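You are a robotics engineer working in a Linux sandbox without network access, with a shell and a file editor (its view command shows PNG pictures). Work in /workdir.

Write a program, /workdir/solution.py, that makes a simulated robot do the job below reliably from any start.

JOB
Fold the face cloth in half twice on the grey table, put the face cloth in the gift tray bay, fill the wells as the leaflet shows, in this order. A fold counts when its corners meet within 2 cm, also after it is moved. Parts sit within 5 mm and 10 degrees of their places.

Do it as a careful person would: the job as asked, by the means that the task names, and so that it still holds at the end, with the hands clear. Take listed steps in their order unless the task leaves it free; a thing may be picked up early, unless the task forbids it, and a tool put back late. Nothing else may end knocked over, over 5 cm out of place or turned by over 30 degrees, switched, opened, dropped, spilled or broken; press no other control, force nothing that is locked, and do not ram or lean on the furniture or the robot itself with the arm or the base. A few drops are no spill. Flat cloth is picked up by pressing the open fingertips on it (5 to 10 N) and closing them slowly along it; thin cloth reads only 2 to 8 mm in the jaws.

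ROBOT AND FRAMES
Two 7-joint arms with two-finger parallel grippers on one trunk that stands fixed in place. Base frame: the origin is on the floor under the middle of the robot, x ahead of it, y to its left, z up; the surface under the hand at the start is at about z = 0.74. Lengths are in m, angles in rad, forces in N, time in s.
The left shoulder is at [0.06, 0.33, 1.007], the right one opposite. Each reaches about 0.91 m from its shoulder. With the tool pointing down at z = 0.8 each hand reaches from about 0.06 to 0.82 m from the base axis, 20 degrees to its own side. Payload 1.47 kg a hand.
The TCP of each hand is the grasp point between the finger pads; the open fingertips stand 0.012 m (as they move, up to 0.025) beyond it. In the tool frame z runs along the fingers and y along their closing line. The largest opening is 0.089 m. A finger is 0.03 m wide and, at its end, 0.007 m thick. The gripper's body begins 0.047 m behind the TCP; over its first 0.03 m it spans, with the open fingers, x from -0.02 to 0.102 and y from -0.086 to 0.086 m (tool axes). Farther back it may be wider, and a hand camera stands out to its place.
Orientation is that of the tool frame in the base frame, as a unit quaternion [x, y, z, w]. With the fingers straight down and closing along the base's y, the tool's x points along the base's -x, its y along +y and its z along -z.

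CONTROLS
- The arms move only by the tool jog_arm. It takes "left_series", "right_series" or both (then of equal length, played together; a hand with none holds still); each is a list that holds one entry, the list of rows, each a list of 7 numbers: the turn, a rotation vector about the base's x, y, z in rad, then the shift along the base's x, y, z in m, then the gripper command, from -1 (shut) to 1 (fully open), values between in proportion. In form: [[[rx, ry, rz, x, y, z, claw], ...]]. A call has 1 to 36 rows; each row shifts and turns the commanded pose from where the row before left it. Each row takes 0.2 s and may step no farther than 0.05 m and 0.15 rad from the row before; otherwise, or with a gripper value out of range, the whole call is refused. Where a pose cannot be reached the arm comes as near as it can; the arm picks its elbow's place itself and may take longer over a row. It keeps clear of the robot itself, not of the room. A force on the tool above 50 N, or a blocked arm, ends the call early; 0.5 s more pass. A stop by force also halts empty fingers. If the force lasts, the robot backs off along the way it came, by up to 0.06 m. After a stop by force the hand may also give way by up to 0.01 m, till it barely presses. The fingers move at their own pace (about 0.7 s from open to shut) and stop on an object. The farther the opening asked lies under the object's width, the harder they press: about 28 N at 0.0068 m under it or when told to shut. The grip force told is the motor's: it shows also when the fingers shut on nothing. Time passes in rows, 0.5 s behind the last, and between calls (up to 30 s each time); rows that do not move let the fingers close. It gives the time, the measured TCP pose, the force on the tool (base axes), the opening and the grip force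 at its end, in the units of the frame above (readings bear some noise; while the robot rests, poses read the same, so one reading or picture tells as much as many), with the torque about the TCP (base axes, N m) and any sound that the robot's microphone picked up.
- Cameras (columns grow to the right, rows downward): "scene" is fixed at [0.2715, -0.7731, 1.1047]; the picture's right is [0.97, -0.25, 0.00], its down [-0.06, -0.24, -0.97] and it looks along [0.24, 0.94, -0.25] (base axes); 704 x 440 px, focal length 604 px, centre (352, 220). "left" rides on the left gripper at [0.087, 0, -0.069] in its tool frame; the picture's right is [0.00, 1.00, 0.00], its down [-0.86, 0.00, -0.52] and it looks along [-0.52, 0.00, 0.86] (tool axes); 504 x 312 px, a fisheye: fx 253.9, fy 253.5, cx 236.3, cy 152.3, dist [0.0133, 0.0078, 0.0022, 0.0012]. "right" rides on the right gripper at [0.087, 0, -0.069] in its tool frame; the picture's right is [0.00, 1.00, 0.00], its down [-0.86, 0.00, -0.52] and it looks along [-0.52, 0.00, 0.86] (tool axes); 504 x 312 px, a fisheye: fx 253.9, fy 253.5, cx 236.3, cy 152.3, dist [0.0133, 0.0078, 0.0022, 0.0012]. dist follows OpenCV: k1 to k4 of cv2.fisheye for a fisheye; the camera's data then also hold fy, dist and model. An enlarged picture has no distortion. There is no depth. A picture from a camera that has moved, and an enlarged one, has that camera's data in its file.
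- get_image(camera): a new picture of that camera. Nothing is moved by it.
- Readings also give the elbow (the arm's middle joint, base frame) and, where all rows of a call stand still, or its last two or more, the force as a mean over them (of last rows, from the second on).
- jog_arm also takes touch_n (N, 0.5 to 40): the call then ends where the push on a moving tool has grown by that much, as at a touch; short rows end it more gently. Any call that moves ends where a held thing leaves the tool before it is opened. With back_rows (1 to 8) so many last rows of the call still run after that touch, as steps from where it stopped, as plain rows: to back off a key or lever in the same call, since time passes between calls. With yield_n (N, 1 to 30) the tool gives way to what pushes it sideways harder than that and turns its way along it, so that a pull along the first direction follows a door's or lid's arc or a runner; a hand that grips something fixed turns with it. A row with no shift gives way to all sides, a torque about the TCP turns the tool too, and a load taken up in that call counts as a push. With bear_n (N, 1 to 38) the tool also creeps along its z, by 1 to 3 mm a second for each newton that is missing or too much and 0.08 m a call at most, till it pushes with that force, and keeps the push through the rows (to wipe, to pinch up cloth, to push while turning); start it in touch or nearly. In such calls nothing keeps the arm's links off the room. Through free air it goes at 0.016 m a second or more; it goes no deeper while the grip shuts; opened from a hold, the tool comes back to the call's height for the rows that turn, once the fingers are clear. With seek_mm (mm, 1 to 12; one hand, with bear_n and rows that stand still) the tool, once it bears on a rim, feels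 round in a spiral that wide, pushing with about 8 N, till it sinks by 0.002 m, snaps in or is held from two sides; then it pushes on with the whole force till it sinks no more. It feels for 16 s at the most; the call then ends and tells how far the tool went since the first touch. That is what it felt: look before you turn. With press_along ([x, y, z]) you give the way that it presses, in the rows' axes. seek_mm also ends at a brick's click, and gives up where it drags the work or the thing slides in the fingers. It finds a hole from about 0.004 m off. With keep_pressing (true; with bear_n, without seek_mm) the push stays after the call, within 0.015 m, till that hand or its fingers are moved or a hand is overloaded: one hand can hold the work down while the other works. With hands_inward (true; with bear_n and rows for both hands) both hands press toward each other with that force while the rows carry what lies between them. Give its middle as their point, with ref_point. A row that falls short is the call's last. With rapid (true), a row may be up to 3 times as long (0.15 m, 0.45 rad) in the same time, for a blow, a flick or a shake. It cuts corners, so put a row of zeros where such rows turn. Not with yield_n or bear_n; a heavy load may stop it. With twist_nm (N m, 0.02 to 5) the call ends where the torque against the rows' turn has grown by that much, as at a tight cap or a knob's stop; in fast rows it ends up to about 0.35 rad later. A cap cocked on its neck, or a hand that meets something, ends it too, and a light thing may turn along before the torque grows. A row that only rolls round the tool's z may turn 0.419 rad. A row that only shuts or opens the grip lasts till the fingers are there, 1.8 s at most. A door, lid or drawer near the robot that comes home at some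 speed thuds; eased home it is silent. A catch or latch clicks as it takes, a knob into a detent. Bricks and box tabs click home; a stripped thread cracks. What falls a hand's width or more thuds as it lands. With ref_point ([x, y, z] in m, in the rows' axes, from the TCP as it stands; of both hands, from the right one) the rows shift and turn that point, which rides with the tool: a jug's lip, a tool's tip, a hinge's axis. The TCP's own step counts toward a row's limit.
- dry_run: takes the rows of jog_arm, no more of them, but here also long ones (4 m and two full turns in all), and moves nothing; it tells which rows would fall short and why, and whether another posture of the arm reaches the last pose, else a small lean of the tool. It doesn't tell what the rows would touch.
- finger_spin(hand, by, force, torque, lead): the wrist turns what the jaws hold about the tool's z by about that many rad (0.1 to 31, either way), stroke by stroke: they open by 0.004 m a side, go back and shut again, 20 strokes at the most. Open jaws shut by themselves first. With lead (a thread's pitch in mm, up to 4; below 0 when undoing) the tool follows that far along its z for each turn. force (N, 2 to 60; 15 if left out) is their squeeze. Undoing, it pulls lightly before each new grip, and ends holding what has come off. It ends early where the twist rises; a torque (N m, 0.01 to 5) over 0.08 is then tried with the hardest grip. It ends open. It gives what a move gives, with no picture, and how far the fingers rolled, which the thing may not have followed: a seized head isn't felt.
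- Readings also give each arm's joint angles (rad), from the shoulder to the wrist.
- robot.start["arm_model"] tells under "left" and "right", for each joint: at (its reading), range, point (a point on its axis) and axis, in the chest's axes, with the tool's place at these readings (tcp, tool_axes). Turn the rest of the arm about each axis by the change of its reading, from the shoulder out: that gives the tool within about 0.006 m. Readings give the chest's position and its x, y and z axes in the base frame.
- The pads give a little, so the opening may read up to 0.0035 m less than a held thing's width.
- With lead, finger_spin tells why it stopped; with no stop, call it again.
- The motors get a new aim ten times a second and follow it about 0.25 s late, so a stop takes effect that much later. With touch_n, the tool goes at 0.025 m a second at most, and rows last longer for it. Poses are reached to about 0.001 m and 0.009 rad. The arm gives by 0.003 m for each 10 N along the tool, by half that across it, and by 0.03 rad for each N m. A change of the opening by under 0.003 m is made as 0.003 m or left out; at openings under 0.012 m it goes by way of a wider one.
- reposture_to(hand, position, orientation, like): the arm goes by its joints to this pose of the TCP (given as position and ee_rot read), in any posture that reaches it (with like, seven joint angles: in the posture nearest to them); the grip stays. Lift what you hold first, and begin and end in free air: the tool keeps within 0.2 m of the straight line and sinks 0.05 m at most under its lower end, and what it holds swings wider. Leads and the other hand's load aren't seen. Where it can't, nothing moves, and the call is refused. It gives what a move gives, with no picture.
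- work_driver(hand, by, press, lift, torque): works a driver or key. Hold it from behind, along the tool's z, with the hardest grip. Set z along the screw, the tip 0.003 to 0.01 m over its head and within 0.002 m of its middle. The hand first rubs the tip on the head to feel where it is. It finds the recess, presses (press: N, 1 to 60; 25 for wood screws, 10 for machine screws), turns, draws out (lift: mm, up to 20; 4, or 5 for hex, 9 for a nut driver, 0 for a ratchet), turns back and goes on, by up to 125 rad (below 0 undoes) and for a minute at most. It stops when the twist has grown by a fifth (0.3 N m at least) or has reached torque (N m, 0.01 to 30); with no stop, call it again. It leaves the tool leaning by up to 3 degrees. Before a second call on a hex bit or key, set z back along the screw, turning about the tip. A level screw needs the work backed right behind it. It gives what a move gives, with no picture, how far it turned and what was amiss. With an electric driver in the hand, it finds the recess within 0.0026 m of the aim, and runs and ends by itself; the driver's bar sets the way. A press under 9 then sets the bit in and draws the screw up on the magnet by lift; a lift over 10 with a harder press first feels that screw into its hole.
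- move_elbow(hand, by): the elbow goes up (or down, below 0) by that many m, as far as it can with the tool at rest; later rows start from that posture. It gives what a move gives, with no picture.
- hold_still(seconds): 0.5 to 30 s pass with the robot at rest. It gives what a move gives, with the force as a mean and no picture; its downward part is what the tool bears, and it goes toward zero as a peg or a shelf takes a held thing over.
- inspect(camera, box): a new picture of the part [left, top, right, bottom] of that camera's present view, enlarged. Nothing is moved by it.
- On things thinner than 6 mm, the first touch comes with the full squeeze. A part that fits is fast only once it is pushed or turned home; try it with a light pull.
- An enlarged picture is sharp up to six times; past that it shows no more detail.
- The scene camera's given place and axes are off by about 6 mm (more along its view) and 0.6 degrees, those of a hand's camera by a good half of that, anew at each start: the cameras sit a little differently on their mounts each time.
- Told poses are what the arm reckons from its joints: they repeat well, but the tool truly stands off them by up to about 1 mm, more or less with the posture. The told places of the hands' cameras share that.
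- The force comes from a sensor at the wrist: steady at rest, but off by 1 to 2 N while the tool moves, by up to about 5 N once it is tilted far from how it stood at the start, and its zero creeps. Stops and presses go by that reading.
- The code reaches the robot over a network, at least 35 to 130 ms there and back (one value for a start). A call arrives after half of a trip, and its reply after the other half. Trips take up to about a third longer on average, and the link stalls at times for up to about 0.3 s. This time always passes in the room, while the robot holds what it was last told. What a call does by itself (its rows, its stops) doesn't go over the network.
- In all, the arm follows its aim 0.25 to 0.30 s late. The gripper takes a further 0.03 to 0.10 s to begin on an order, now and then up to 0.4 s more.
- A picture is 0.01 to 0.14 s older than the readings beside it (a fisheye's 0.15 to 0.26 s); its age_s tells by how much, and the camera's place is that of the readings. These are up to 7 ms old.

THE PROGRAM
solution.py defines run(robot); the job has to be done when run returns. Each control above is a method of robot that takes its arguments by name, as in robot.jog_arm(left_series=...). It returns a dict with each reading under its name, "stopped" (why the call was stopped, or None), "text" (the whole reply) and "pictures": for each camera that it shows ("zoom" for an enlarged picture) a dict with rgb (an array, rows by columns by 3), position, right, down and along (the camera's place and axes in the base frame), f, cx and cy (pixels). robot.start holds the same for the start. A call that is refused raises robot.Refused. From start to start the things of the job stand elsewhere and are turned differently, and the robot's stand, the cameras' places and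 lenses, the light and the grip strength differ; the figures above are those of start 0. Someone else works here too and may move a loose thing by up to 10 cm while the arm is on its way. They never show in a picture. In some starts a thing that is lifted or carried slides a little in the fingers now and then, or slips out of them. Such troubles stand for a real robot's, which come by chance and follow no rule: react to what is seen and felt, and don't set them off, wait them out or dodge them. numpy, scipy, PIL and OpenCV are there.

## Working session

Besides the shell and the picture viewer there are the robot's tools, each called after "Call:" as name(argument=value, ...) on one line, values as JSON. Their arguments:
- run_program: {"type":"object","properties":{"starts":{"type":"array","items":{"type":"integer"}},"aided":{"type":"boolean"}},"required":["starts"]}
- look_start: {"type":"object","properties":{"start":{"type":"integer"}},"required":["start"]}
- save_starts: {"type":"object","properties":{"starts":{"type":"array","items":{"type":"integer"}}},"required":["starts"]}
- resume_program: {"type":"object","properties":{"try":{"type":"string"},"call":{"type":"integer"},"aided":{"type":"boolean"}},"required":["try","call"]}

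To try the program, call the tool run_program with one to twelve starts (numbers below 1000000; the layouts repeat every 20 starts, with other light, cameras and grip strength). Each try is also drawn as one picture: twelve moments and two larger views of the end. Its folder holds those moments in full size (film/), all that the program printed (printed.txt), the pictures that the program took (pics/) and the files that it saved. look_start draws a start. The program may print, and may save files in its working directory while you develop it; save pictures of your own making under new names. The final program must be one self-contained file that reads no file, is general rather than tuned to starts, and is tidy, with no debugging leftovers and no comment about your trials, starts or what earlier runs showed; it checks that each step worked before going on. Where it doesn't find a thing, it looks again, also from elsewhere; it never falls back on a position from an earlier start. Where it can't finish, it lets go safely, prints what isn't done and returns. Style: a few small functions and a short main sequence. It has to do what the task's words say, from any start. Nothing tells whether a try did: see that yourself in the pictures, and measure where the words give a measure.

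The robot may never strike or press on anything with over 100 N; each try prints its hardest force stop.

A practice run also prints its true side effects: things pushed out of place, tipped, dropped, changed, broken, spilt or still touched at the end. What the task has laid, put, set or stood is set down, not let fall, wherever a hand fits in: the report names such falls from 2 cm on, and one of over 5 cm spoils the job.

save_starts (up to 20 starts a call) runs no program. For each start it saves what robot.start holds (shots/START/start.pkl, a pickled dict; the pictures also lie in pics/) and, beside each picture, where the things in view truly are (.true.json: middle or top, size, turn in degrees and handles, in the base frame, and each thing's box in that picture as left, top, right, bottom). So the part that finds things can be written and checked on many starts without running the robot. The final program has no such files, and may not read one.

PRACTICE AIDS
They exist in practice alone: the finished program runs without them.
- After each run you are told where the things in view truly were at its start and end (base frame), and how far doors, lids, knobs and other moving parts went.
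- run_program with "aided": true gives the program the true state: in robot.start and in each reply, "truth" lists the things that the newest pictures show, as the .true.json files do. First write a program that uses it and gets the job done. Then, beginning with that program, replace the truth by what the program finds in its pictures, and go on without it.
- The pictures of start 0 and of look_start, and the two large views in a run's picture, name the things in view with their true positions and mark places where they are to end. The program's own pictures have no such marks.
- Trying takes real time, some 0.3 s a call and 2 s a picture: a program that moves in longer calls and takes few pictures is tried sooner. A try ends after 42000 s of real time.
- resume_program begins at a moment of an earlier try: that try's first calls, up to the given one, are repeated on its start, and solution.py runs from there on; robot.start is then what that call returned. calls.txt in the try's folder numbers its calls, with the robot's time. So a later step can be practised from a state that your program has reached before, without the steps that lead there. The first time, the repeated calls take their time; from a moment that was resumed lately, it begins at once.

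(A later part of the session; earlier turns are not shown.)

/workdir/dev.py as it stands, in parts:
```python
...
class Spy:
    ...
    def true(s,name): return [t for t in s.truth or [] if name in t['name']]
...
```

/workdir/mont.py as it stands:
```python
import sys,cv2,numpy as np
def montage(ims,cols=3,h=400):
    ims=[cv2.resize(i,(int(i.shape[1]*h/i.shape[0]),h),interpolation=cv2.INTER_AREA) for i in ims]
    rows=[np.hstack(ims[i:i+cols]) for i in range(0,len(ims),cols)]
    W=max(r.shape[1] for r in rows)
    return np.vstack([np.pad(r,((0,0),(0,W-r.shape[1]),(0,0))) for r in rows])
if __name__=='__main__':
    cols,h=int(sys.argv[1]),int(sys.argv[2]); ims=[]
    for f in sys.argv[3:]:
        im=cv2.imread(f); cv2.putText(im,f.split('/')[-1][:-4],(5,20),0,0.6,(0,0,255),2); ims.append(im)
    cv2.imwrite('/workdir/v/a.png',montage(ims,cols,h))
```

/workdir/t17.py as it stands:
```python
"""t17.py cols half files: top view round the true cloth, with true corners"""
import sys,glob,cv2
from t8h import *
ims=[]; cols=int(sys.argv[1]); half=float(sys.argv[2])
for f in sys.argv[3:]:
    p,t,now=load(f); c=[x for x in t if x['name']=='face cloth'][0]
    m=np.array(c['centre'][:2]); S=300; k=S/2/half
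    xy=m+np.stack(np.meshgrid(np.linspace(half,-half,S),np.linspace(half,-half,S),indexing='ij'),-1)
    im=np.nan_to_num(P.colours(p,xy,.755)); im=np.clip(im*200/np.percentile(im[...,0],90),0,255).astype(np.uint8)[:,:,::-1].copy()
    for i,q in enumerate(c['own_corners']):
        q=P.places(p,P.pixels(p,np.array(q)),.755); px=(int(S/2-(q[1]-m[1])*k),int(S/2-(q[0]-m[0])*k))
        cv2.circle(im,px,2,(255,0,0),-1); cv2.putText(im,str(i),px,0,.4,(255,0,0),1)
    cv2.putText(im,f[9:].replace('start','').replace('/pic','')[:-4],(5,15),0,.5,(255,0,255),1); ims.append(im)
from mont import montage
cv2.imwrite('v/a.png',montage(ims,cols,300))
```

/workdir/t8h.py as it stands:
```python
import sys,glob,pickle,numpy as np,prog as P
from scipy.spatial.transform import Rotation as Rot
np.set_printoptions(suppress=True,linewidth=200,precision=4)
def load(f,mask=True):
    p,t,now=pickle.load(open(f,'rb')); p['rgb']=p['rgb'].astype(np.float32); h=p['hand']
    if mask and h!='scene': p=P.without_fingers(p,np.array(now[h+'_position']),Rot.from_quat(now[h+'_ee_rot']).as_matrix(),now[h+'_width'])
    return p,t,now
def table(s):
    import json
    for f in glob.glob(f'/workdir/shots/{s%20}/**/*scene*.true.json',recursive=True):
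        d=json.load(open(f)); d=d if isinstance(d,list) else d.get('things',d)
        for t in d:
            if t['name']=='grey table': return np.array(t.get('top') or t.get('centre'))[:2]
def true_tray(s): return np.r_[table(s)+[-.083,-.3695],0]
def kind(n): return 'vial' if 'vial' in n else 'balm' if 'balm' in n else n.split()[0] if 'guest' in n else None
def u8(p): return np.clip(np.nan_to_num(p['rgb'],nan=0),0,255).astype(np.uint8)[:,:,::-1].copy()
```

```bash
cd /workdir && cat runs/019_start50/log.txt | cut -c1-220; ls runs/019_start50; python3 t17.py 4 0.2 runs/019_start50/pic_069.pkl runs/019_start50/pic_077.pkl runs/019_start48/pic_061.pkl runs/019_start48/pic_069.pkl
```

```text
variant P4
40 t=68.2 can_take  -> False
48 t=83.6 can_take  -> True
58 t=99.6 take_corners  -> True
65 t=112.0 first_fold  -> True
69 t=119.8 as_patch  -> ([0.3702 0.3363],92.6337,0.2803,0.1379,0.9630)
   pic 69 -228,268,4 -219,-7,3 -227,1,10 -245,270,8 open 0.52 top 20
77 t=133.9 as_patch  -> ([0.3767 0.3667],84.7398,0.2013,0.1690,0.6726)
   pic 77 -226,254,4 -192,84,3 -235,231,22 -243,256,8 open 0.36 top 33
   mv 84 t145.5 l w11.9 tip[-246  199   13] | -211,271,4 -160,121,27 -254,215,27 -236,234,23 open 0.33 top 39 
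   mv 86 t151.1 l w10.8 tip[ -92 -223  137] | -65,-43,13 -6,-288,89 -101,-209,152 -87,-188,149 open 0.32 top 160 
   mv 88 t153.4 l w10.8 tip[ -31 -166   52] | -64,-41,4 13,-279,33 -40,-151,66 -23,-126,55 open 0.27 top 74 
   mv 90 t154.8 l w10.8 tip[ -55 -188   27] | -71,-48,7 3,-284,37 -64,-173,41 -41,-156,26 open 0.28 top 55 
   mv 92 t156.2 l w10.8 tip[ -54 -189   22] | -74,-50,6 2,-279,42 -63,-174,37 -41,-157,22 open 0.28 top 55 STOP
96 t=161.8 as_patch  -> ([ 0.5487 -0.0181],110.7669,0.2477,0.1337,0.6819)
   pic 96 -104,-91,7 -39,-331,34 -76,-188,25 -72,-178,13 open 0.32 top 56
bay off [-27.  -9.]
calls.txt
film
film.png
log.txt
pic_003.pkl
pic_005.pkl
pic_007.pkl
pic_009.pkl
pic_011.pkl
pic_013.pkl
pic_015.pkl
pic_018.pkl
pic_020.pkl
pic_023.pkl
pic_031.pkl
pic_040.pkl
pic_048.pkl
pic_051.pkl
pic_055.pkl
pic_063.pkl
pic_064.pkl
pic_069.pkl
pic_077.pkl
pic_079.pkl
pic_096.pkl
pic_098.pkl
pics
printed.txt
sc_084.jpg
sc_086.jpg
sc_088.jpg
sc_090.jpg
sc_092.jpg
sc_099.jpg
solution.py
texts.txt
```

View /workdir/v/a.png

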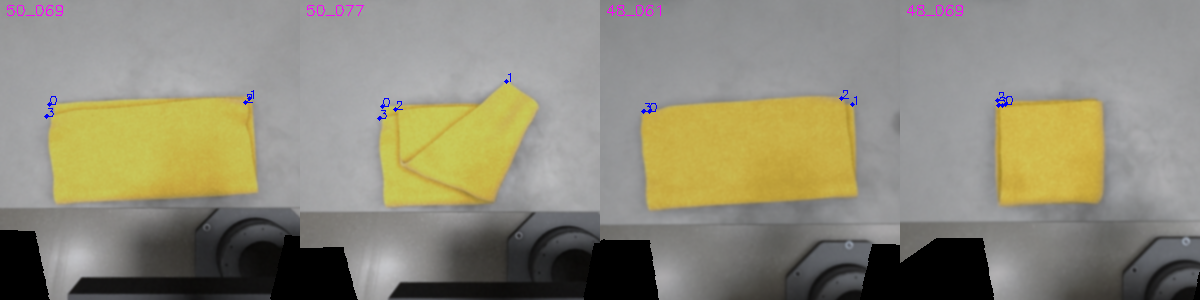

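```bash
cd /workdir && for s in 50; do awk '$1>=70 && $1<=76' runs/019_start$s/texts.txt | cut -c1-420; done; echo; for d in runs/018_* runs/019_*; do python3 - $d <<'E'
import sys,re
d=sys.argv[1]; L=open(d+'/log.txt').read(); m=re.search(r'(\d+) t=[\d.]+ first_fold\s+-> True',L)
if m:
    n=int(m.group(1)); T=open(d+'/texts.txt').read().split('\n')
    out=[]
    for l in T:
        if l and int(l.split()[0])>n+3 and int(l.split()[0])<n+12 and 'jog_arm' in l:
            w=re.search(r'left_width: ([\d.]+)',l); z=re.search(r'left_position: \[(.*?)\]',l); f=re.search(r'left_ft_force: \[(.*?)\]',l)
            out.append('%s w%.1f z%.1f f%s'%(l.split()[0],float(w.group(1))*1000,(float(z.group(1).split(',')[2])-.74)*1000,f.group(1).split(',')[2]))
    print(d[5:],' | '.join(out[2:6]))
E
done
```

```text
70 jog_arm real 4.2 {'left_series': 5, 'rapid': True} time: 121.7 | left_position: [0.375, 0.2247, 0.8638] | left_ft_force: [-0.7, -0.1, 0.1] | left_width: 0.0421 | left_gripper_force: 0.0 | right_position: [0.4711, -0.4485, 1.1196] | right_ft_force: [0.1, -0.1, 0.1] | right_width: 0.0504 | right_gripper_force: 0.1
71 jog_arm real 7.1 {'left_series': 4} time: 123.1 | left_position: [0.3753, 0.2242, 0.7759] | left_ft_force: [-0.8, -0.1, 0.0] | left_width: 0.0421 | left_gripper_force: 0.0 | right_position: [0.4712, -0.4484, 1.1196] | right_ft_force: [0.1, -0.1, 0.2] | right_width: 0.0504 | right_gripper_force: 0.0
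72 jog_arm real 16.5 {'left_series': 1, 'touch_n': 5} time: 124.4 | left_position: [0.3766, 0.224, 0.7709] | left_ft_force: [-0.7, -0.3, 2.7] | left_width: 0.0421 | left_gripper_force: 0.2 | right_position: [0.4711, -0.4484, 1.1196] | right_ft_force: [0.1, -0.3, -0.1] | right_width: 0.0504 | right_gripper_force: 0.0 | stopped in row 1 (left hand): the force on the tool changed by as much as was asked; the commanded p
73 jog_arm real 33.7 {'left_series': 3, 'bear_n': 7, 'press_along': [0, 0, -1]} time: 126.7 | left_position: [0.3778, 0.2238, 0.7716] | left_ft_force: [0.2, 0.9, 6.6] | left_mean force: [-0.48, 1.19, 6.7] | left_width: 0.0068 | left_gripper_force: 16.9 | right_position: [0.4712, -0.4483, 1.1196] | right_ft_force: [0.1, -0.2, 0.0] | right_mean force: [0.15, -0.22, -0.03] | right_width: 0.0504 | right_gripper_force: 0.
74 jog_arm real 41.8 {'left_series': 10} time: 129.5 | left_position: [0.3688, 0.4056, 0.7887] | left_ft_force: [-0.9, -0.4, 0.2] | left_width: 0.005 | left_gripper_force: 24.2 | right_position: [0.4712, -0.4483, 1.1196] | right_ft_force: [0.2, -0.2, 0.1] | right_width: 0.0504 | right_gripper_force: 0.1
75 jog_arm real 31.2 {'left_series': 9} time: 132.2 | left_position: [0.368, 0.432, 0.8502] | left_ft_force: [-0.6, -0.2, 0.1] | left_width: 0.0605 | left_gripper_force: 0.1 | right_position: [0.4713, -0.4483, 1.1195] | right_ft_force: [0.1, -0.2, 0.1] | right_width: 0.0504 | right_gripper_force: 0.0
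76 jog_arm real 4.8 {'left_series': 5, 'rapid': True} time: 133.9 | left_position: [0.2849, 0.3346, 1.0592] | left_ft_force: [-0.6, -0.5, 0.3] | left_width: 0.0889 | left_gripper_force: 0.1 | right_position: [0.4712, -0.4483, 1.1195] | right_ft_force: [0.3, 0.1, 0.1] | right_width: 0.0504 | right_gripper_force: 0.1

018_start21 57 w41.9 z31.2 f 2.9 | 58 w8.8 z31.4 f 7.5 | 60 w8.5 z49.8 f 2.2
018_start23 65 w41.6 z30.6 f 2.4 | 66 w8.8 z30.7 f 6.4 | 68 w8.5 z49.7 f 1.7
018_start25 57 w42.3 z31.0 f 2.9 | 58 w10.7 z31.3 f 7.2 | 60 w10.4 z50.1 f 1.2
018_start26 65 w46.0 z29.9 f 2.5 | 66 w8.8 z30.6 f 7.8 | 68 w8.8 z53.2 f 0.0
018_start28 65 w41.6 z31.3 f 2.3 | 66 w8.8 z31.7 f 6.8 | 68 w8.4 z49.7 f 1.0
018_start29 73 w46.0 z30.4 f 2.8 | 74 w11.3 z31.0 f 7.5 | 76 w10.8 z53.9 f 0.7
018_start30 73 w35.7 z31.0 f 1.3 | 74 w8.7 z30.1 f 6.8 | 76 w8.5 z49.5 f 1.0
018_start31 65 w36.4 z31.2 f 2.3 | 66 w8.8 z31.2 f 7.4 | 68 w8.8 z49.5 f 0.8
018_start32 65 w46.5 z30.0 f 2.8 | 66 w9.6 z30.2 f 8.8 | 68 w8.9 z47.8 f 1.2
018_start36 57 w46.0 z29.6 f 3.8 | 58 w11.3 z30.8 f 5.8 | 60 w10.9 z48.4 f 1.4
018_start39 73 w36.3 z30.4 f 1.7 | 74 w9.0 z29.8 f 6.5 | 76 w8.6 z50.1 f 0.5
018_start47 57 w36.4 z30.9 f 1.7 | 58 w8.4 z30.0 f 7.0 | 60 w8.0 z50.5 f 0.8
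019_start41 56 w42.4 z31.8 f 2.6 | 57 w10.8 z31.6 f 6.6 | 58 w10.8 z49.4 f 2.0 | 59 w59.6 z109.7 f 0.2
019_start43 64 w42.4 z31.0 f 2.8 | 65 w10.4 z31.0 f 7.1 | 66 w10.4 z50.2 f 1.5 | 67 w60.3 z110.0 f 0.1
019_start45 56 w41.6 z31.2 f 2.7 | 57 w10.9 z31.1 f 8.2 | 58 w10.9 z49.8 f 1.3 | 59 w59.7 z109.5 f 0.2
019_start46 64 w42.2 z32.8 f 2.5 | 65 w9.6 z33.0 f 7.4 | 66 w9.6 z50.1 f 2.5 | 67 w60.2 z108.8 f 0.4
019_start48 64 w42.5 z31.1 f 2.6 | 65 w8.5 z31.9 f 6.9 | 66 w8.0 z50.0 f 1.2 | 67 w60.5 z110.0 f -0.3
019_start49 72 w41.8 z30.8 f 2.8 | 73 w8.4 z31.9 f 6.5 | 74 w8.1 z49.9 f 1.1 | 75 w60.1 z110.0 f -0.1
019_start50 72 w42.1 z30.9 f 2.7 | 73 w6.8 z31.6 f 6.6 | 74 w5.0 z48.7 f 0.2 | 75 w60.5 z110.2 f 0.1
019_start51 64 w42.5 z30.6 f 3.2 | 65 w8.4 z31.7 f 6.7 | 66 w8.1 z50.4 f 1.1 | 67 w60.5 z109.8 f 0.1
019_start52 64 w42.4 z30.7 f 2.3 | 65 w7.2 z31.9 f 7.0 | 66 w7.2 z50.0 f 1.3 | 67 w60.4 z109.6 f -0.3
019_start56 56 w41.6 z30.1 f 3.2 | 57 w8.8 z30.6 f 7.3 | 58 w8.8 z50.6 f 1.0 | 59 w60.5 z110.3 f -0.3
019_start59 72 w42.5 z30.6 f 3.1 | 73 w8.5 z31.0 f 6.9 | 74 w8.5 z50.5 f 1.2 | 75 w59.6 z110.3 f -0.1
019_start67 56 w42.5 z30.5 f 3.0 | 57 w9.9 z30.7 f 6.2 | 58 w9.9 z50.5 f 1.6 | 59 w60.5 z109.8 f -0.1
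```

```bash
cd /workdir && f=""; for s in 48 49 43 51 52 45 59 56; do f="$f $(ls runs/019_start$s/pic_*.pkl | tail -2 | head -1)"; done; python3 t17.py 4 0.12 $f; cp v/a.png v/b.png; f=""; for s in 48 49 43 51 52 45; do f="$f $(ls runs/019_start$s/sc_*.jpg | tail -1)"; done; python3 mont.py 3 280 $f; for s in 48 49 43 51 52 45 59 56 67 46 41; do tail -2 runs/019_start$s/log.txt | tr '\n' ' '; echo; done
```

```text
   pic 88 at -25,-134: -2,-4,7 1,-4,26 3,4,21 -1,5,15 SPREAD 9/19 open 0.21 top 55 bay off [28. 28.] 
   pic 96 at -26,-134: -5,-2,7 1,-8,26 4,4,21 -2,4,15 SPREAD 12/20 open 0.24 top 50 bay off [22. 26.] 
   pic 88 at -24,-136: -2,2,8 7,-9,24 2,2,20 -6,5,16 SPREAD 19/21 open 0.22 top 55 bay off [20. 26.] 
   pic 88 at -25,-144: -4,-5,7 4,-5,24 1,5,18 -2,3,12 SPREAD 11/18 open 0.21 top 51 bay off [22. 22.] 
   pic 88 at -25,-137: -3,-2,7 2,-8,25 2,2,20 -2,7,13 SPREAD 15/19 open 0.21 top 54 bay off [21. 25.] 
   pic 82 at -21,-133: -2,3,7 7,-8,23 1,2,18 -6,3,12 SPREAD 17/21 open 0.22 top 52 bay off [27. 29.] 
   pic 98 at -14,-134: 1,4,9 3,-9,24 0,3,20 -2,2,15 SPREAD 13/19 open 0.21 top 51 bay off [27. 29.] 
   pic 82 at -18,-144: -3,-1,7 3,-6,23 1,6,18 -3,1,12 SPREAD 12/17 open 0.22 top 57 bay off [25. 25.] 
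   pic 80 at -12,-136: 0,-2,7 2,-7,24 0,6,18 -1,4,12 SPREAD 13/17 open 0.22 top 53 bay off [28. 31.] 
   pic 88 at -35,-144: -2,4,8 6,-11,22 6,2,17 -10,3,13 SPREAD 21/23 open 0.24 top 46 bay off [ 8. 16.] 
   pic 80 at -22,-144: -15,-27,7 9,3,26 4,15,8 1,7,7 SPREAD 46/46 open 0.24 top 50 bay off [24. 28.] 
```

View /workdir/v/b.png

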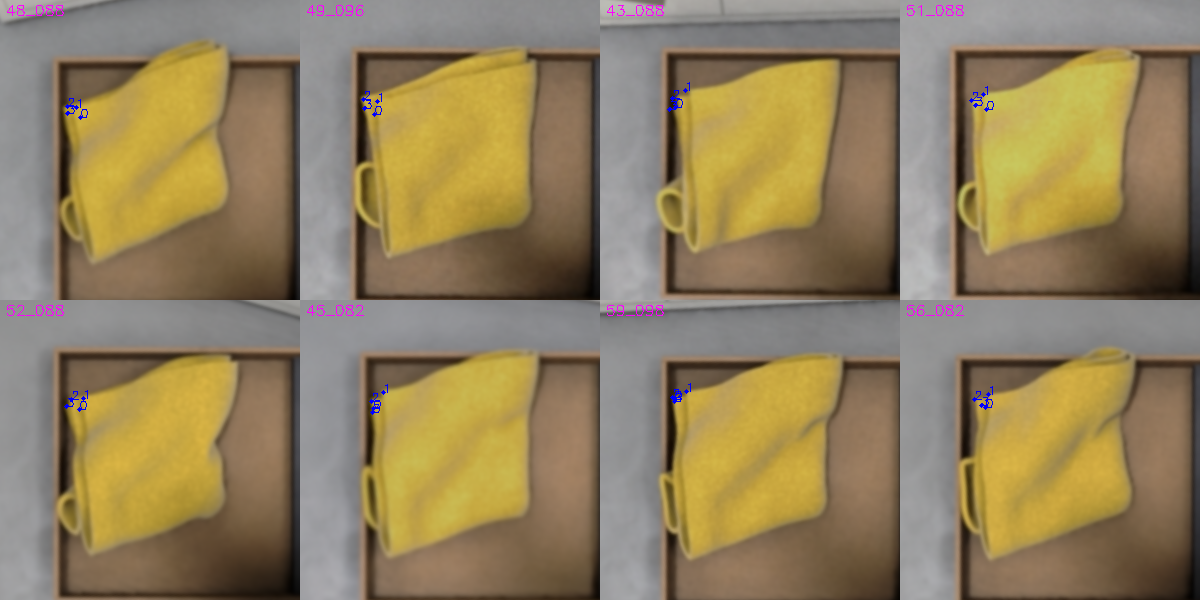

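View /workdir/v/a.png

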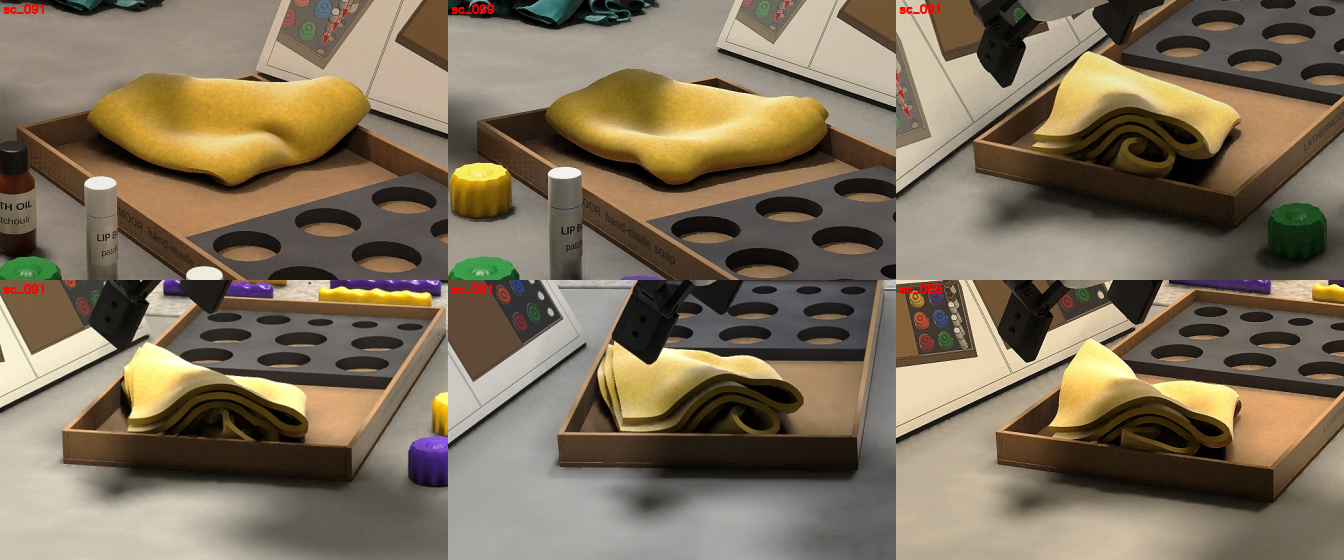

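```bash
cd /workdir; python3 - <<'E'
import json,glob
f=glob.glob('shots/0/pics/*scene*.true.json')[0]
t=json.load(open(f))
for x in (t if isinstance(t,list) else t['things']):
    if 'cloth' in x['name'] or 'tray' in x['name'] or 'bay' in x['name']: print(x)
E
for r in 012 013 014 015 016 017; do d=$(ls -d runs/${r}_* | head -1); echo "=== $r"; head -c 900 $d/solution.py | tail -n +4; done
```

```text
{'name': 'face cloth', 'centre': [0.56, 0.334, 0.76], 'corners': [[0.536, 0.193, 0.743], [0.621, 0.228, 0.759], [0.662, 0.394, 0.744], [0.511, 0.422, 0.745]], 'top_z': 0.797, 'own_corners': [[0.576, 0.407, 0.743], [0.504, 0.344, 0.743], [0.536, 0.193, 0.743], [0.662, 0.394, 0.744]], 'lies_open': 0.36, 'box': [324, 218, 409, 271]}
{'name': 'gift tray bay', 'top': [0.626, 0.091, 0.744], 'size': [0.186, 0.192], 'yaw': -90.0}
{'name': 'gift tray', 'centre': [0.626, 0.013, 0.752], 'size': [0.35, 0.2, 0.024], 'yaw': -90.0, 'tilt': 0, 'foot_top_z': [0.74, 0.764], 'box': [362, 255, 587, 376]}
=== 012
def run(robot):
    b=Bot(Timed(robot)); O=np.array([0.709,0.211]); C=O+[-0.2,0.12]
    v=run_no()%4; log('variant',v)
    c=np.array([[0.504, 0.489, 0.743], [0.524, 0.213, 0.743], [0.534, 0.222, 0.745], [0.496, 0.487, 0.748]])[:,:2]
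    l=(c[0]+c[3])/2; r=(c[1]+c[2])/2; e=unit(l-r); n=np.array([e[1],-e[0]])
    p=(l+r)/2-n*0.06; R=tool(ang(e)-90)
    if v==0: grab(b,'left',p,R,0.05,z0=0.757)
    if v==1: press_pinch(b,'left',p,R,0.05,7,0.757)
    if v==2: press_pinch(b,'left',p,R,0.06,12,0.757,6)
    if v==3: grab(b,'left',p,R,0.06,f=10,z0=0.757)
    r=b.path('left',[(tcp_for(p,0.80,R),),(tcp_for(p,0.90,R),)],step=0.03); log(short(r))
    snap(b,'scene','hang',None)
    q=p+e*0.10
    b.path('left',[(tcp_for(p-e*0.08,0.875,R),),(tcp_for(p-e*0.02,0.84,R),),(tcp_for(q-e*0.03,0.775,R),),(tcp_for(q,0.755,R),)],step=0.03)
   === 013
def run(robot):
    b=Bot(Timed(robot))
    T={t['name']:t for t in robot.start['truth']}; O=np.array(T['grey table']['top'][:2])
    P=O+[-0.27,-0.27]
    def go(l,r): both(b,[(l,r),(None,None)],rapid=True,turn=0.3,step=0.08)
    go(([0.33,0.38,1.12],tool(0,0),1),([0.33,-0.08,1.12],tool(0,0),1))
    keep(b,'left','l_survey',None); keep(b,'right','r_survey',None)
    park=([0.33,0.45,1.05],tool(0,0))
    go(park,view_pose(P,0,0.40,-8)); keep(b,'right','r0')
    go(None,view_pose(P,-90,0.30,-22)); keep(b,'right','r1',(56,2,416,310))
    go(None,view_pose(P,-179,0.45,-22)); keep(b,'right','r2')
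    go(None,view_pose(O+[-0.083,-0.36],-179,0.30,-22)); keep(b,'right','r_wells',(126,2,346,222))
    go(None,view_pose(O+[0.12,-0.2],-179,0.35,-50)); keep(b,'right','r_leaflet')
    go(view_pose(P+[0,0.05],-20,0.40,-5),([0.2,-0.55,1=== 014
def run(robot):
    spy=Spy(robot); keep_pictures(P,spy); trace(P,spy,'search_tray front_edge best_facing sight_part pick sight_well insert set_down')
    arms=P.Arms(spy); scene=P.Scene(arms)
    log('tray',scene.tray,'mount',arms.mount,'parts',[(p.kind,fmt(p.at)) for p in scene.parts])
    P.fill_wells(scene)
    arms.look('right',P.at_height(scene.tray[:2],0.76),0,0.3,0.15)
    for t in spy.truth or []:
        if any(k in t['name'] for k in('guest','vial','balm','tray')) and 'centre' in t: log(t['name'],t['centre'],t['tilt'])
=== 015
from prog import *
def fold_a(scene,strip):
    arms,out=scene.arms,toward(strip.along); turn=tool(strip.along-90)
    a=strip.middle+out*(strip.length/2-P.END_INSET); c=strip.middle-out*(strip.length/2-P.END_INSET-0.016)
    arms.travel(left=fingers_at(a,0.1,turn,P.END_GAP))
    if not P.pinch(arms,'left',a,turn,P.END_GAP): return False
    way=[fingers_at(a+(c-a)*(0.5*s+0.25*(1-np.cos(np.pi*s))),0.008+0.085*np.sin(np.pi*s)+0.012*s,turn) for s in np.linspace(0,1,11)[1:]]
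    arms.move({'left':way[:5]},step=0.035); return not arms.move({'left':way[5:]},step=0.035)
def run(robot):
    spy=Spy(robot); s=start_no(); keep_pictures(P,spy); watch_cloth(P,spy); watch_parts(P,spy)
    trace(P,spy,'search_tray front_edge sight_part carry set_down corner_pair can_take drag pinch take_corners first_fold second_fold in=== 016
from prog import *
def fold_a(scene,strip,side,gap=0.046,inset=0.026):
    arms,ahead=scene.arms,toward(strip.along); turn=tool(strip.along-90); off=side*toward(strip.along-90)
    a=strip.middle-ahead*(strip.length/2-inset)+off; c=strip.middle+ahead*(strip.length/2-0.075)+off
    arms.travel(left=fingers_at(a,0.1,turn,gap))
    if not P.pinch(arms,'left',a,turn,gap): return False
    way=[fingers_at(a+(c-a)*(0.5*s+0.25*(1-np.cos(np.pi*s))),0.008+0.08*np.sin(np.pi*s)+0.018*s,turn) for s in np.linspace(0,1,11)[1:]]
    arms.move({'left':way},step=0.035); P.release_ahead(arms,0.08,ahead)
def wide(scene,square,diag):
    arms=scene.arms; u,v=toward(square.along),toward(square.along-90); gap=0.086
    corner=square.middle+u*square.length/2+v*square.width/2
    if diag: d=square.along-45; start=corner-toward(d)*=== 017
from prog import *
def roll(turn,axis,a): return Rotation.from_rotvec(np.radians(a)*at_height(axis,0)).as_matrix()@turn
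def fold2(scene,strip,kind,gap,inset,back,z,angle):
    arms,ahead,side=scene.arms,toward(strip.along),toward(strip.along-90)
    turn=tool(strip.along-(180 if kind=='X' else 90)); off=side*(strip.width/2-0.04)
    a=strip.middle-ahead*(strip.length/2-inset)+off; c=strip.middle+ahead*(strip.length/2-back)+off+side*(0 if kind=='X' else 0.008)
    arms.travel(left=fingers_at(a,0.1,turn,gap))
    if not P.pinch(arms,'left',a,turn,gap): return False
    way=[fingers_at(a+(c-a)*(0.5*s+0.25*(1-np.cos(np.pi*s))),0.008+0.08*np.sin(np.pi*s)+(z-0.008)*s,roll(turn,side,-angle*min(1,s*1.25))) for s in np.linspace(0,1,11)[1:]]
    arms.move({'left':way},step=0.035)
    tcp,t=arms.pose('left')
    if ki
```

```bash
cd /workdir && d=$(ls -d runs/016_* | head -1); sed -n '12,60p' $d/solution.py | cut -c1-260; for d in runs/016_*; do echo "$d $(head -1 $d/log.txt)"; grep -a "SPREAD" $d/log.txt | tail -4 | cut -c1-150 | sed 's/open.*top/^/'; done 2>/dev/null | head -70
```

```text
def wide(scene,square,diag):
    arms=scene.arms; u,v=toward(square.along),toward(square.along-90); gap=0.086
    corner=square.middle+u*square.length/2+v*square.width/2
    if diag: d=square.along-45; start=corner-toward(d)*(0.034+gap/2)
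    else: d=square.along; start=corner-u*(0.022+gap/2)-v*0.04
    rot=scene.tray[2]+90-square.along; e=d+rot
    end=on_tray(scene.tray,BAY_MIDDLE)+dist(start,square.middle)*toward(heading(start-square.middle)+rot)
    lean=least_lean('left',end-0.06*toward(e)+0.012*toward(e-90),TABLE+0.12,e-90)
    turn,there=tool(d-90,lean),tool(e-90,lean)
    arms.reposture('left',fingers_at(start,0.22,turn,gap))
    if not P.pinch(arms,'left',start,turn,gap,8,0.03): return False
    way=[fingers_at(start-s*toward(d),h,turn) for s,h in((0,0.04),(0.02,0.1),(0.03,0.15))]
    way+=[fingers_at(end+[-0.03,0.16],0.15,there),fingers_at(end-0.05*toward(e),0.14,there)]
    arms.move({'left':way},step=0.03)
    arms.move({'left':[fingers_at(end-s*toward(e),h,there) for s,h in((0.05,0.11),(0.03,0.07),(0.005,0.04),(0,0.03))]},step=0.025)
    arms.move({'left':[fingers_at(end,-0.005,there)]},touch_n=4)
    arms.move({'left':[Via()]+[Via(opening=o) for o in(.03,.042,.054,.066,.078,gap,gap)]},bear_n=4,press_along=[0,0,-1])
    arms.move({'left':[Via(arms.pose('left')[0]+0.06*UP)]})
#        fold2: kind gap side   carry
V={3:('C',.05,0,'S',.05),5:('C',.05,0,'D',0),1:('C',.04,0,'S',.05),8:('C',.04,0,'D',0),0:('C',.045,.025,'S',.06),12:('C',.045,.025,'W',0),
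   4:('C',.035,.01,'S',.06),16:('C',.05,.04,'D',0),11:('A',.046,0,'S',.05),19:('A',.046,0,'D',0),7:('A',.046,.03,'S',.06),10:('A',.046,.03,'W',0)}
def run(robot):
    spy=Spy(robot); s=start_no(); keep_pictures(P,spy); watch_cloth(P,spy); watch_parts(P,spy)
    trace(P,spy,'can_take take_corners first_fold second_fold into_bay as_patch',args=False)
    v=V[s%20]; log('variant',v)
    P.REST['right']=Via((0.47,-0.45,1.12),tool(-10,10))
    r=P.Arms.reposture
    def rp(self,hand,via):
        t=spy.t; j=self.now['left_joint angles']; r(self,hand,via); log('reposture %.1f s'%(spy.t-t),j,self.now['left_joint angles'])
    P.Arms.reposture=rp
    def finish(scene,near):
        arms=scene.arms; spy.on=True
        def look(near):
            o=look_at_cloth(scene,near); p=P.as_patch(o,90); zoom(P,spy,at_height(p.middle,.76)); return p
        strip=look(near)
        if v[0]=='C':
            P.MIDDLE_GAP=v[1]; P.MIDDLE_SHIFT=(0.004,v[2]); P.second_fold(scene,strip); P.release_ahead(arms,v[1],toward(-90))
        else: fold_a(scene,strip,v[2])
        square=look(strip.middle)
        if v[3]=='S':
            P.SPINE_GAP=v[4]; P.SPINE_INSET=v[4]/2-0.01; P.into_bay(scene,square); P.release_ahead(arms,0.036,toward(scene.tray[2]-90))
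        else: wide(scene,square,v[3]=='D')
        p=look(on_tray(scene.tray,BAY_MIDDLE)); log('bay off',np.round((p.middle-on_tray(scene.tray,BAY_MIDDLE))*1000))
    P.finish=finish
    arms=P.Arms(spy); scene=P.Scene(arms)
    P.fold_cloth(scene)
runs/016_start0 variant ('C', 0.045, 0.025, 'S', 0.06)
   mv 88 t130.8 l w10.8 tip[-283   54   12] | at -219,156: -4,2,21 -9,16,3 13,-14,4 1,-6,30 SPREAD 37/37 ^ 42 
   mv 90 t135.4 l w10.3 tip[ -84 -101  157] | at -34,-91: -5,7,46 -10,-5,17 16,-22,30 -1,21,60 SPREAD 46/55 ^ 181 
   mv 92 t138.0 l w10.3 tip[ -82 -267   23] | at -27,-154: -6,-5,20 -8,17,8 19,-5,9 -5,-8,32 SPREAD 34/34 ^ 51 
   pic 95 left at -26,-159: -6,-5,20 -8,18,8 18,-4,9 -5,-8,32 SPREAD 34/35 ^ 40
runs/016_start1 variant ('C', 0.04, 0, 'S', 0.05)
runs/016_start10 variant ('A', 0.046, 0.03, 'W', 0)
   mv 88 t146.2 l w17.5 tip[ -54 -262  136] | at -28,-251: 10,0,108 -10,-17,172 -6,20,130 4,-2,122 SPREAD 37/69 ^ 189 
   mv 90 t148.3 l w17.5 tip[ -52 -212   30] | at -26,-200: 9,3,7 -9,-18,67 -6,18,26 5,-3,16 SPREAD 36/66 ^ 84 
   mv 92 t149.8 l w17.5 tip[ -51 -213   25] | at -28,-200: 9,4,7 -7,-18,61 -5,17,24 5,-3,13 SPREAD 35/60 ^ 79 STOP
   pic 96 left at -21,-194: 4,7,7 -11,-38,54 5,30,20 1,1,12 SPREAD 69/77 ^ 69
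runs/016_start11 variant ('A', 0.046, 0, 'S', 0.05)
   mv 80 t129.7 l w8.8 tip[-87 -98 157] | at -28,-84: 5,-30,13 -1,19,65 -5,15,41 1,-3,21 SPREAD 49/71 ^ 176 
   mv 82 t132.4 l w8.8 tip[ -83 -267   24] | at -28,-149: 7,7,7 -2,-18,28 -7,1,25 0,10,13 SPREAD 28/33 ^ 43 
   pic 85 left at -28,-161: 7,7,7 -2,-18,28 -7,1,25 0,10,13 SPREAD 28/33 ^ 39
runs/016_start12 variant ('C', 0.045, 0.025, 'W', 0)
runs/016_start16 variant ('C', 0.05, 0.04, 'D', 0)
   mv 74 t118.5 l w17.9 tip[-101 -236  138] | at -91,-225: -8,10,120 -13,7,118 13,-19,120 9,2,122 SPREAD 36/36 ^ 173 
   mv 76 t120.5 l w17.9 tip[ -65 -200   30] | at -56,-189: -8,10,11 -13,7,10 13,-19,11 9,2,13 SPREAD 36/36 ^ 65 
   mv 78 t122.1 l w17.9 tip[ -64 -201   19] | at -53,-187: -8,10,7 -14,6,6 12,-19,6 9,2,7 SPREAD 36/36 ^ 57 STOP
   pic 82 left at -46,-175: -5,8,7 -14,2,7 1,-21,7 20,10,7 SPREAD 36/36 ^ 45
runs/016_start19 variant ('A', 0.046, 0, 'D', 0)
   mv 88 t146.0 l w17.2 tip[-101 -235  136] | at -88,-238: -6,9,117 3,-36,179 4,17,122 -1,10,121 SPREAD 53/77 ^ 194 
   mv 90 t148.1 l w17.2 tip[ -64 -200   30] | at -51,-203: -5,9,11 3,-36,74 3,16,16 -1,10,15 SPREAD 52/77 ^ 88 
   mv 92 t149.6 l w17.2 tip[ -64 -201   22] | at -49,-203: -5,10,6 2,-36,65 3,16,12 0,10,10 SPREAD 52/75 ^ 79 STOP
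   pic 96 left at -34,-190: -17,2,7 4,-50,57 9,31,7 2,18,7 SPREAD 81/95 ^ 57
runs/016_start3 variant ('C', 0.05, 0, 'S', 0.05)
   mv 80 t133.1 l w10.5 tip[-260   49   13] | at -192,149: -10,14,10 4,11,4 18,-36,3 -10,11,20 SPREAD 57/57 ^ 37 
   mv 82 t137.8 l w10.0 tip[ -86 -101  157] | at -31,-92: 1,14,41 -1,-3,18 5,-33,43 -4,22,46 SPREAD 55/55 ^ 175 
   mv 84 t141.2 l w9.5 tip[ -84 -269   23] | at -26,-156: -3,5,18 -6,13,7 15,-25,7 -8,5,29 SPREAD 43/43 ^ 45 
   pic 87 left at -26,-163: -2,6,17 -6,14,7 15,-25,7 -7,5,29 SPREAD 44/44 ^ 42
runs/016_start4 variant ('C', 0.035, 0.01, 'S', 0.06)
runs/016_start5 variant ('C', 0.05, 0, 'D', 0)
   mv 74 t124.4 l w17.7 tip[ -98 -227  137] | at -81,-224: -6,-1,127 0,18,112 13,-17,122 -7,2,132 SPREAD 37/38 ^ 170 
   mv 76 t126.7 l w17.7 tip[ -63 -195   31] | at -46,-190: -6,-1,22 1,17,7 13,-17,16 -6,2,26 SPREAD 36/37 ^ 65 
   mv 78 t128.5 l w17.7 tip[ -62 -195   20] | at -43,-190: -8,-2,11 4,17,7 12,-16,7 -7,2,14 SPREAD 33/33 ^ 55 STOP
   pic 82 left at -27,-171: -2,0,13 2,21,8 0,-28,7 -1,6,18 SPREAD 49/49 ^ 46
runs/016_start7 variant ('A', 0.046, 0.03, 'S', 0.06)
   mv 70 t105.2 l w14.4 tip[-278  119   12] | at -213,214: 5,3,3 -5,-9,23 -7,9,23 6,-1,15 SPREAD 18/25 ^ 41 
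   mv 72 t110.2 l w12.7 tip[ -87 -100  156] | at -24,-90: 2,-29,18 -2,14,75 -3,10,52 5,3,52 SPREAD 43/71 ^ 180 
   mv 74 t112.8 l w12.7 tip[ -84 -269   24] | at -20,-168: 4,14,9 -6,-12,26 -8,3,24 9,-7,19 SPREAD 27/32 ^ 48 
   pic 77 left at -20,-175: 5,14,9 -5,-11,26 -8,4,24 9,-6,19 SPREAD 26/31 ^ 40
runs/016_start8 variant ('C', 0.04, 0, 'D', 0)
   mv 82 t136.0 l w18.4 tip[ -99 -234  140] | at -94,-220: -7,7,123 -22,4,132 13,-17,117 14,4,124 SPREAD 40/43 ^ 174 
   mv 84 t138.9 l w18.1 tip[ -64 -201   31] | at -59,-188: -6,7,14 -21,4,24 13,-17,9 15,4,16 SPREAD 39/42 ^ 67 
   mv 86 t140.5 l w18.1 tip[ -62 -201   21] | at -56,-187: -7,6,6 -22,4,12 13,-13,7 14,4,7 SPREAD 38/39 ^ 61 STOP
   pic 90 left at -53,-177: -3,7,7 -29,-5,7 5,-15,7 28,14,7 SPREAD 60/60 ^ 42
```

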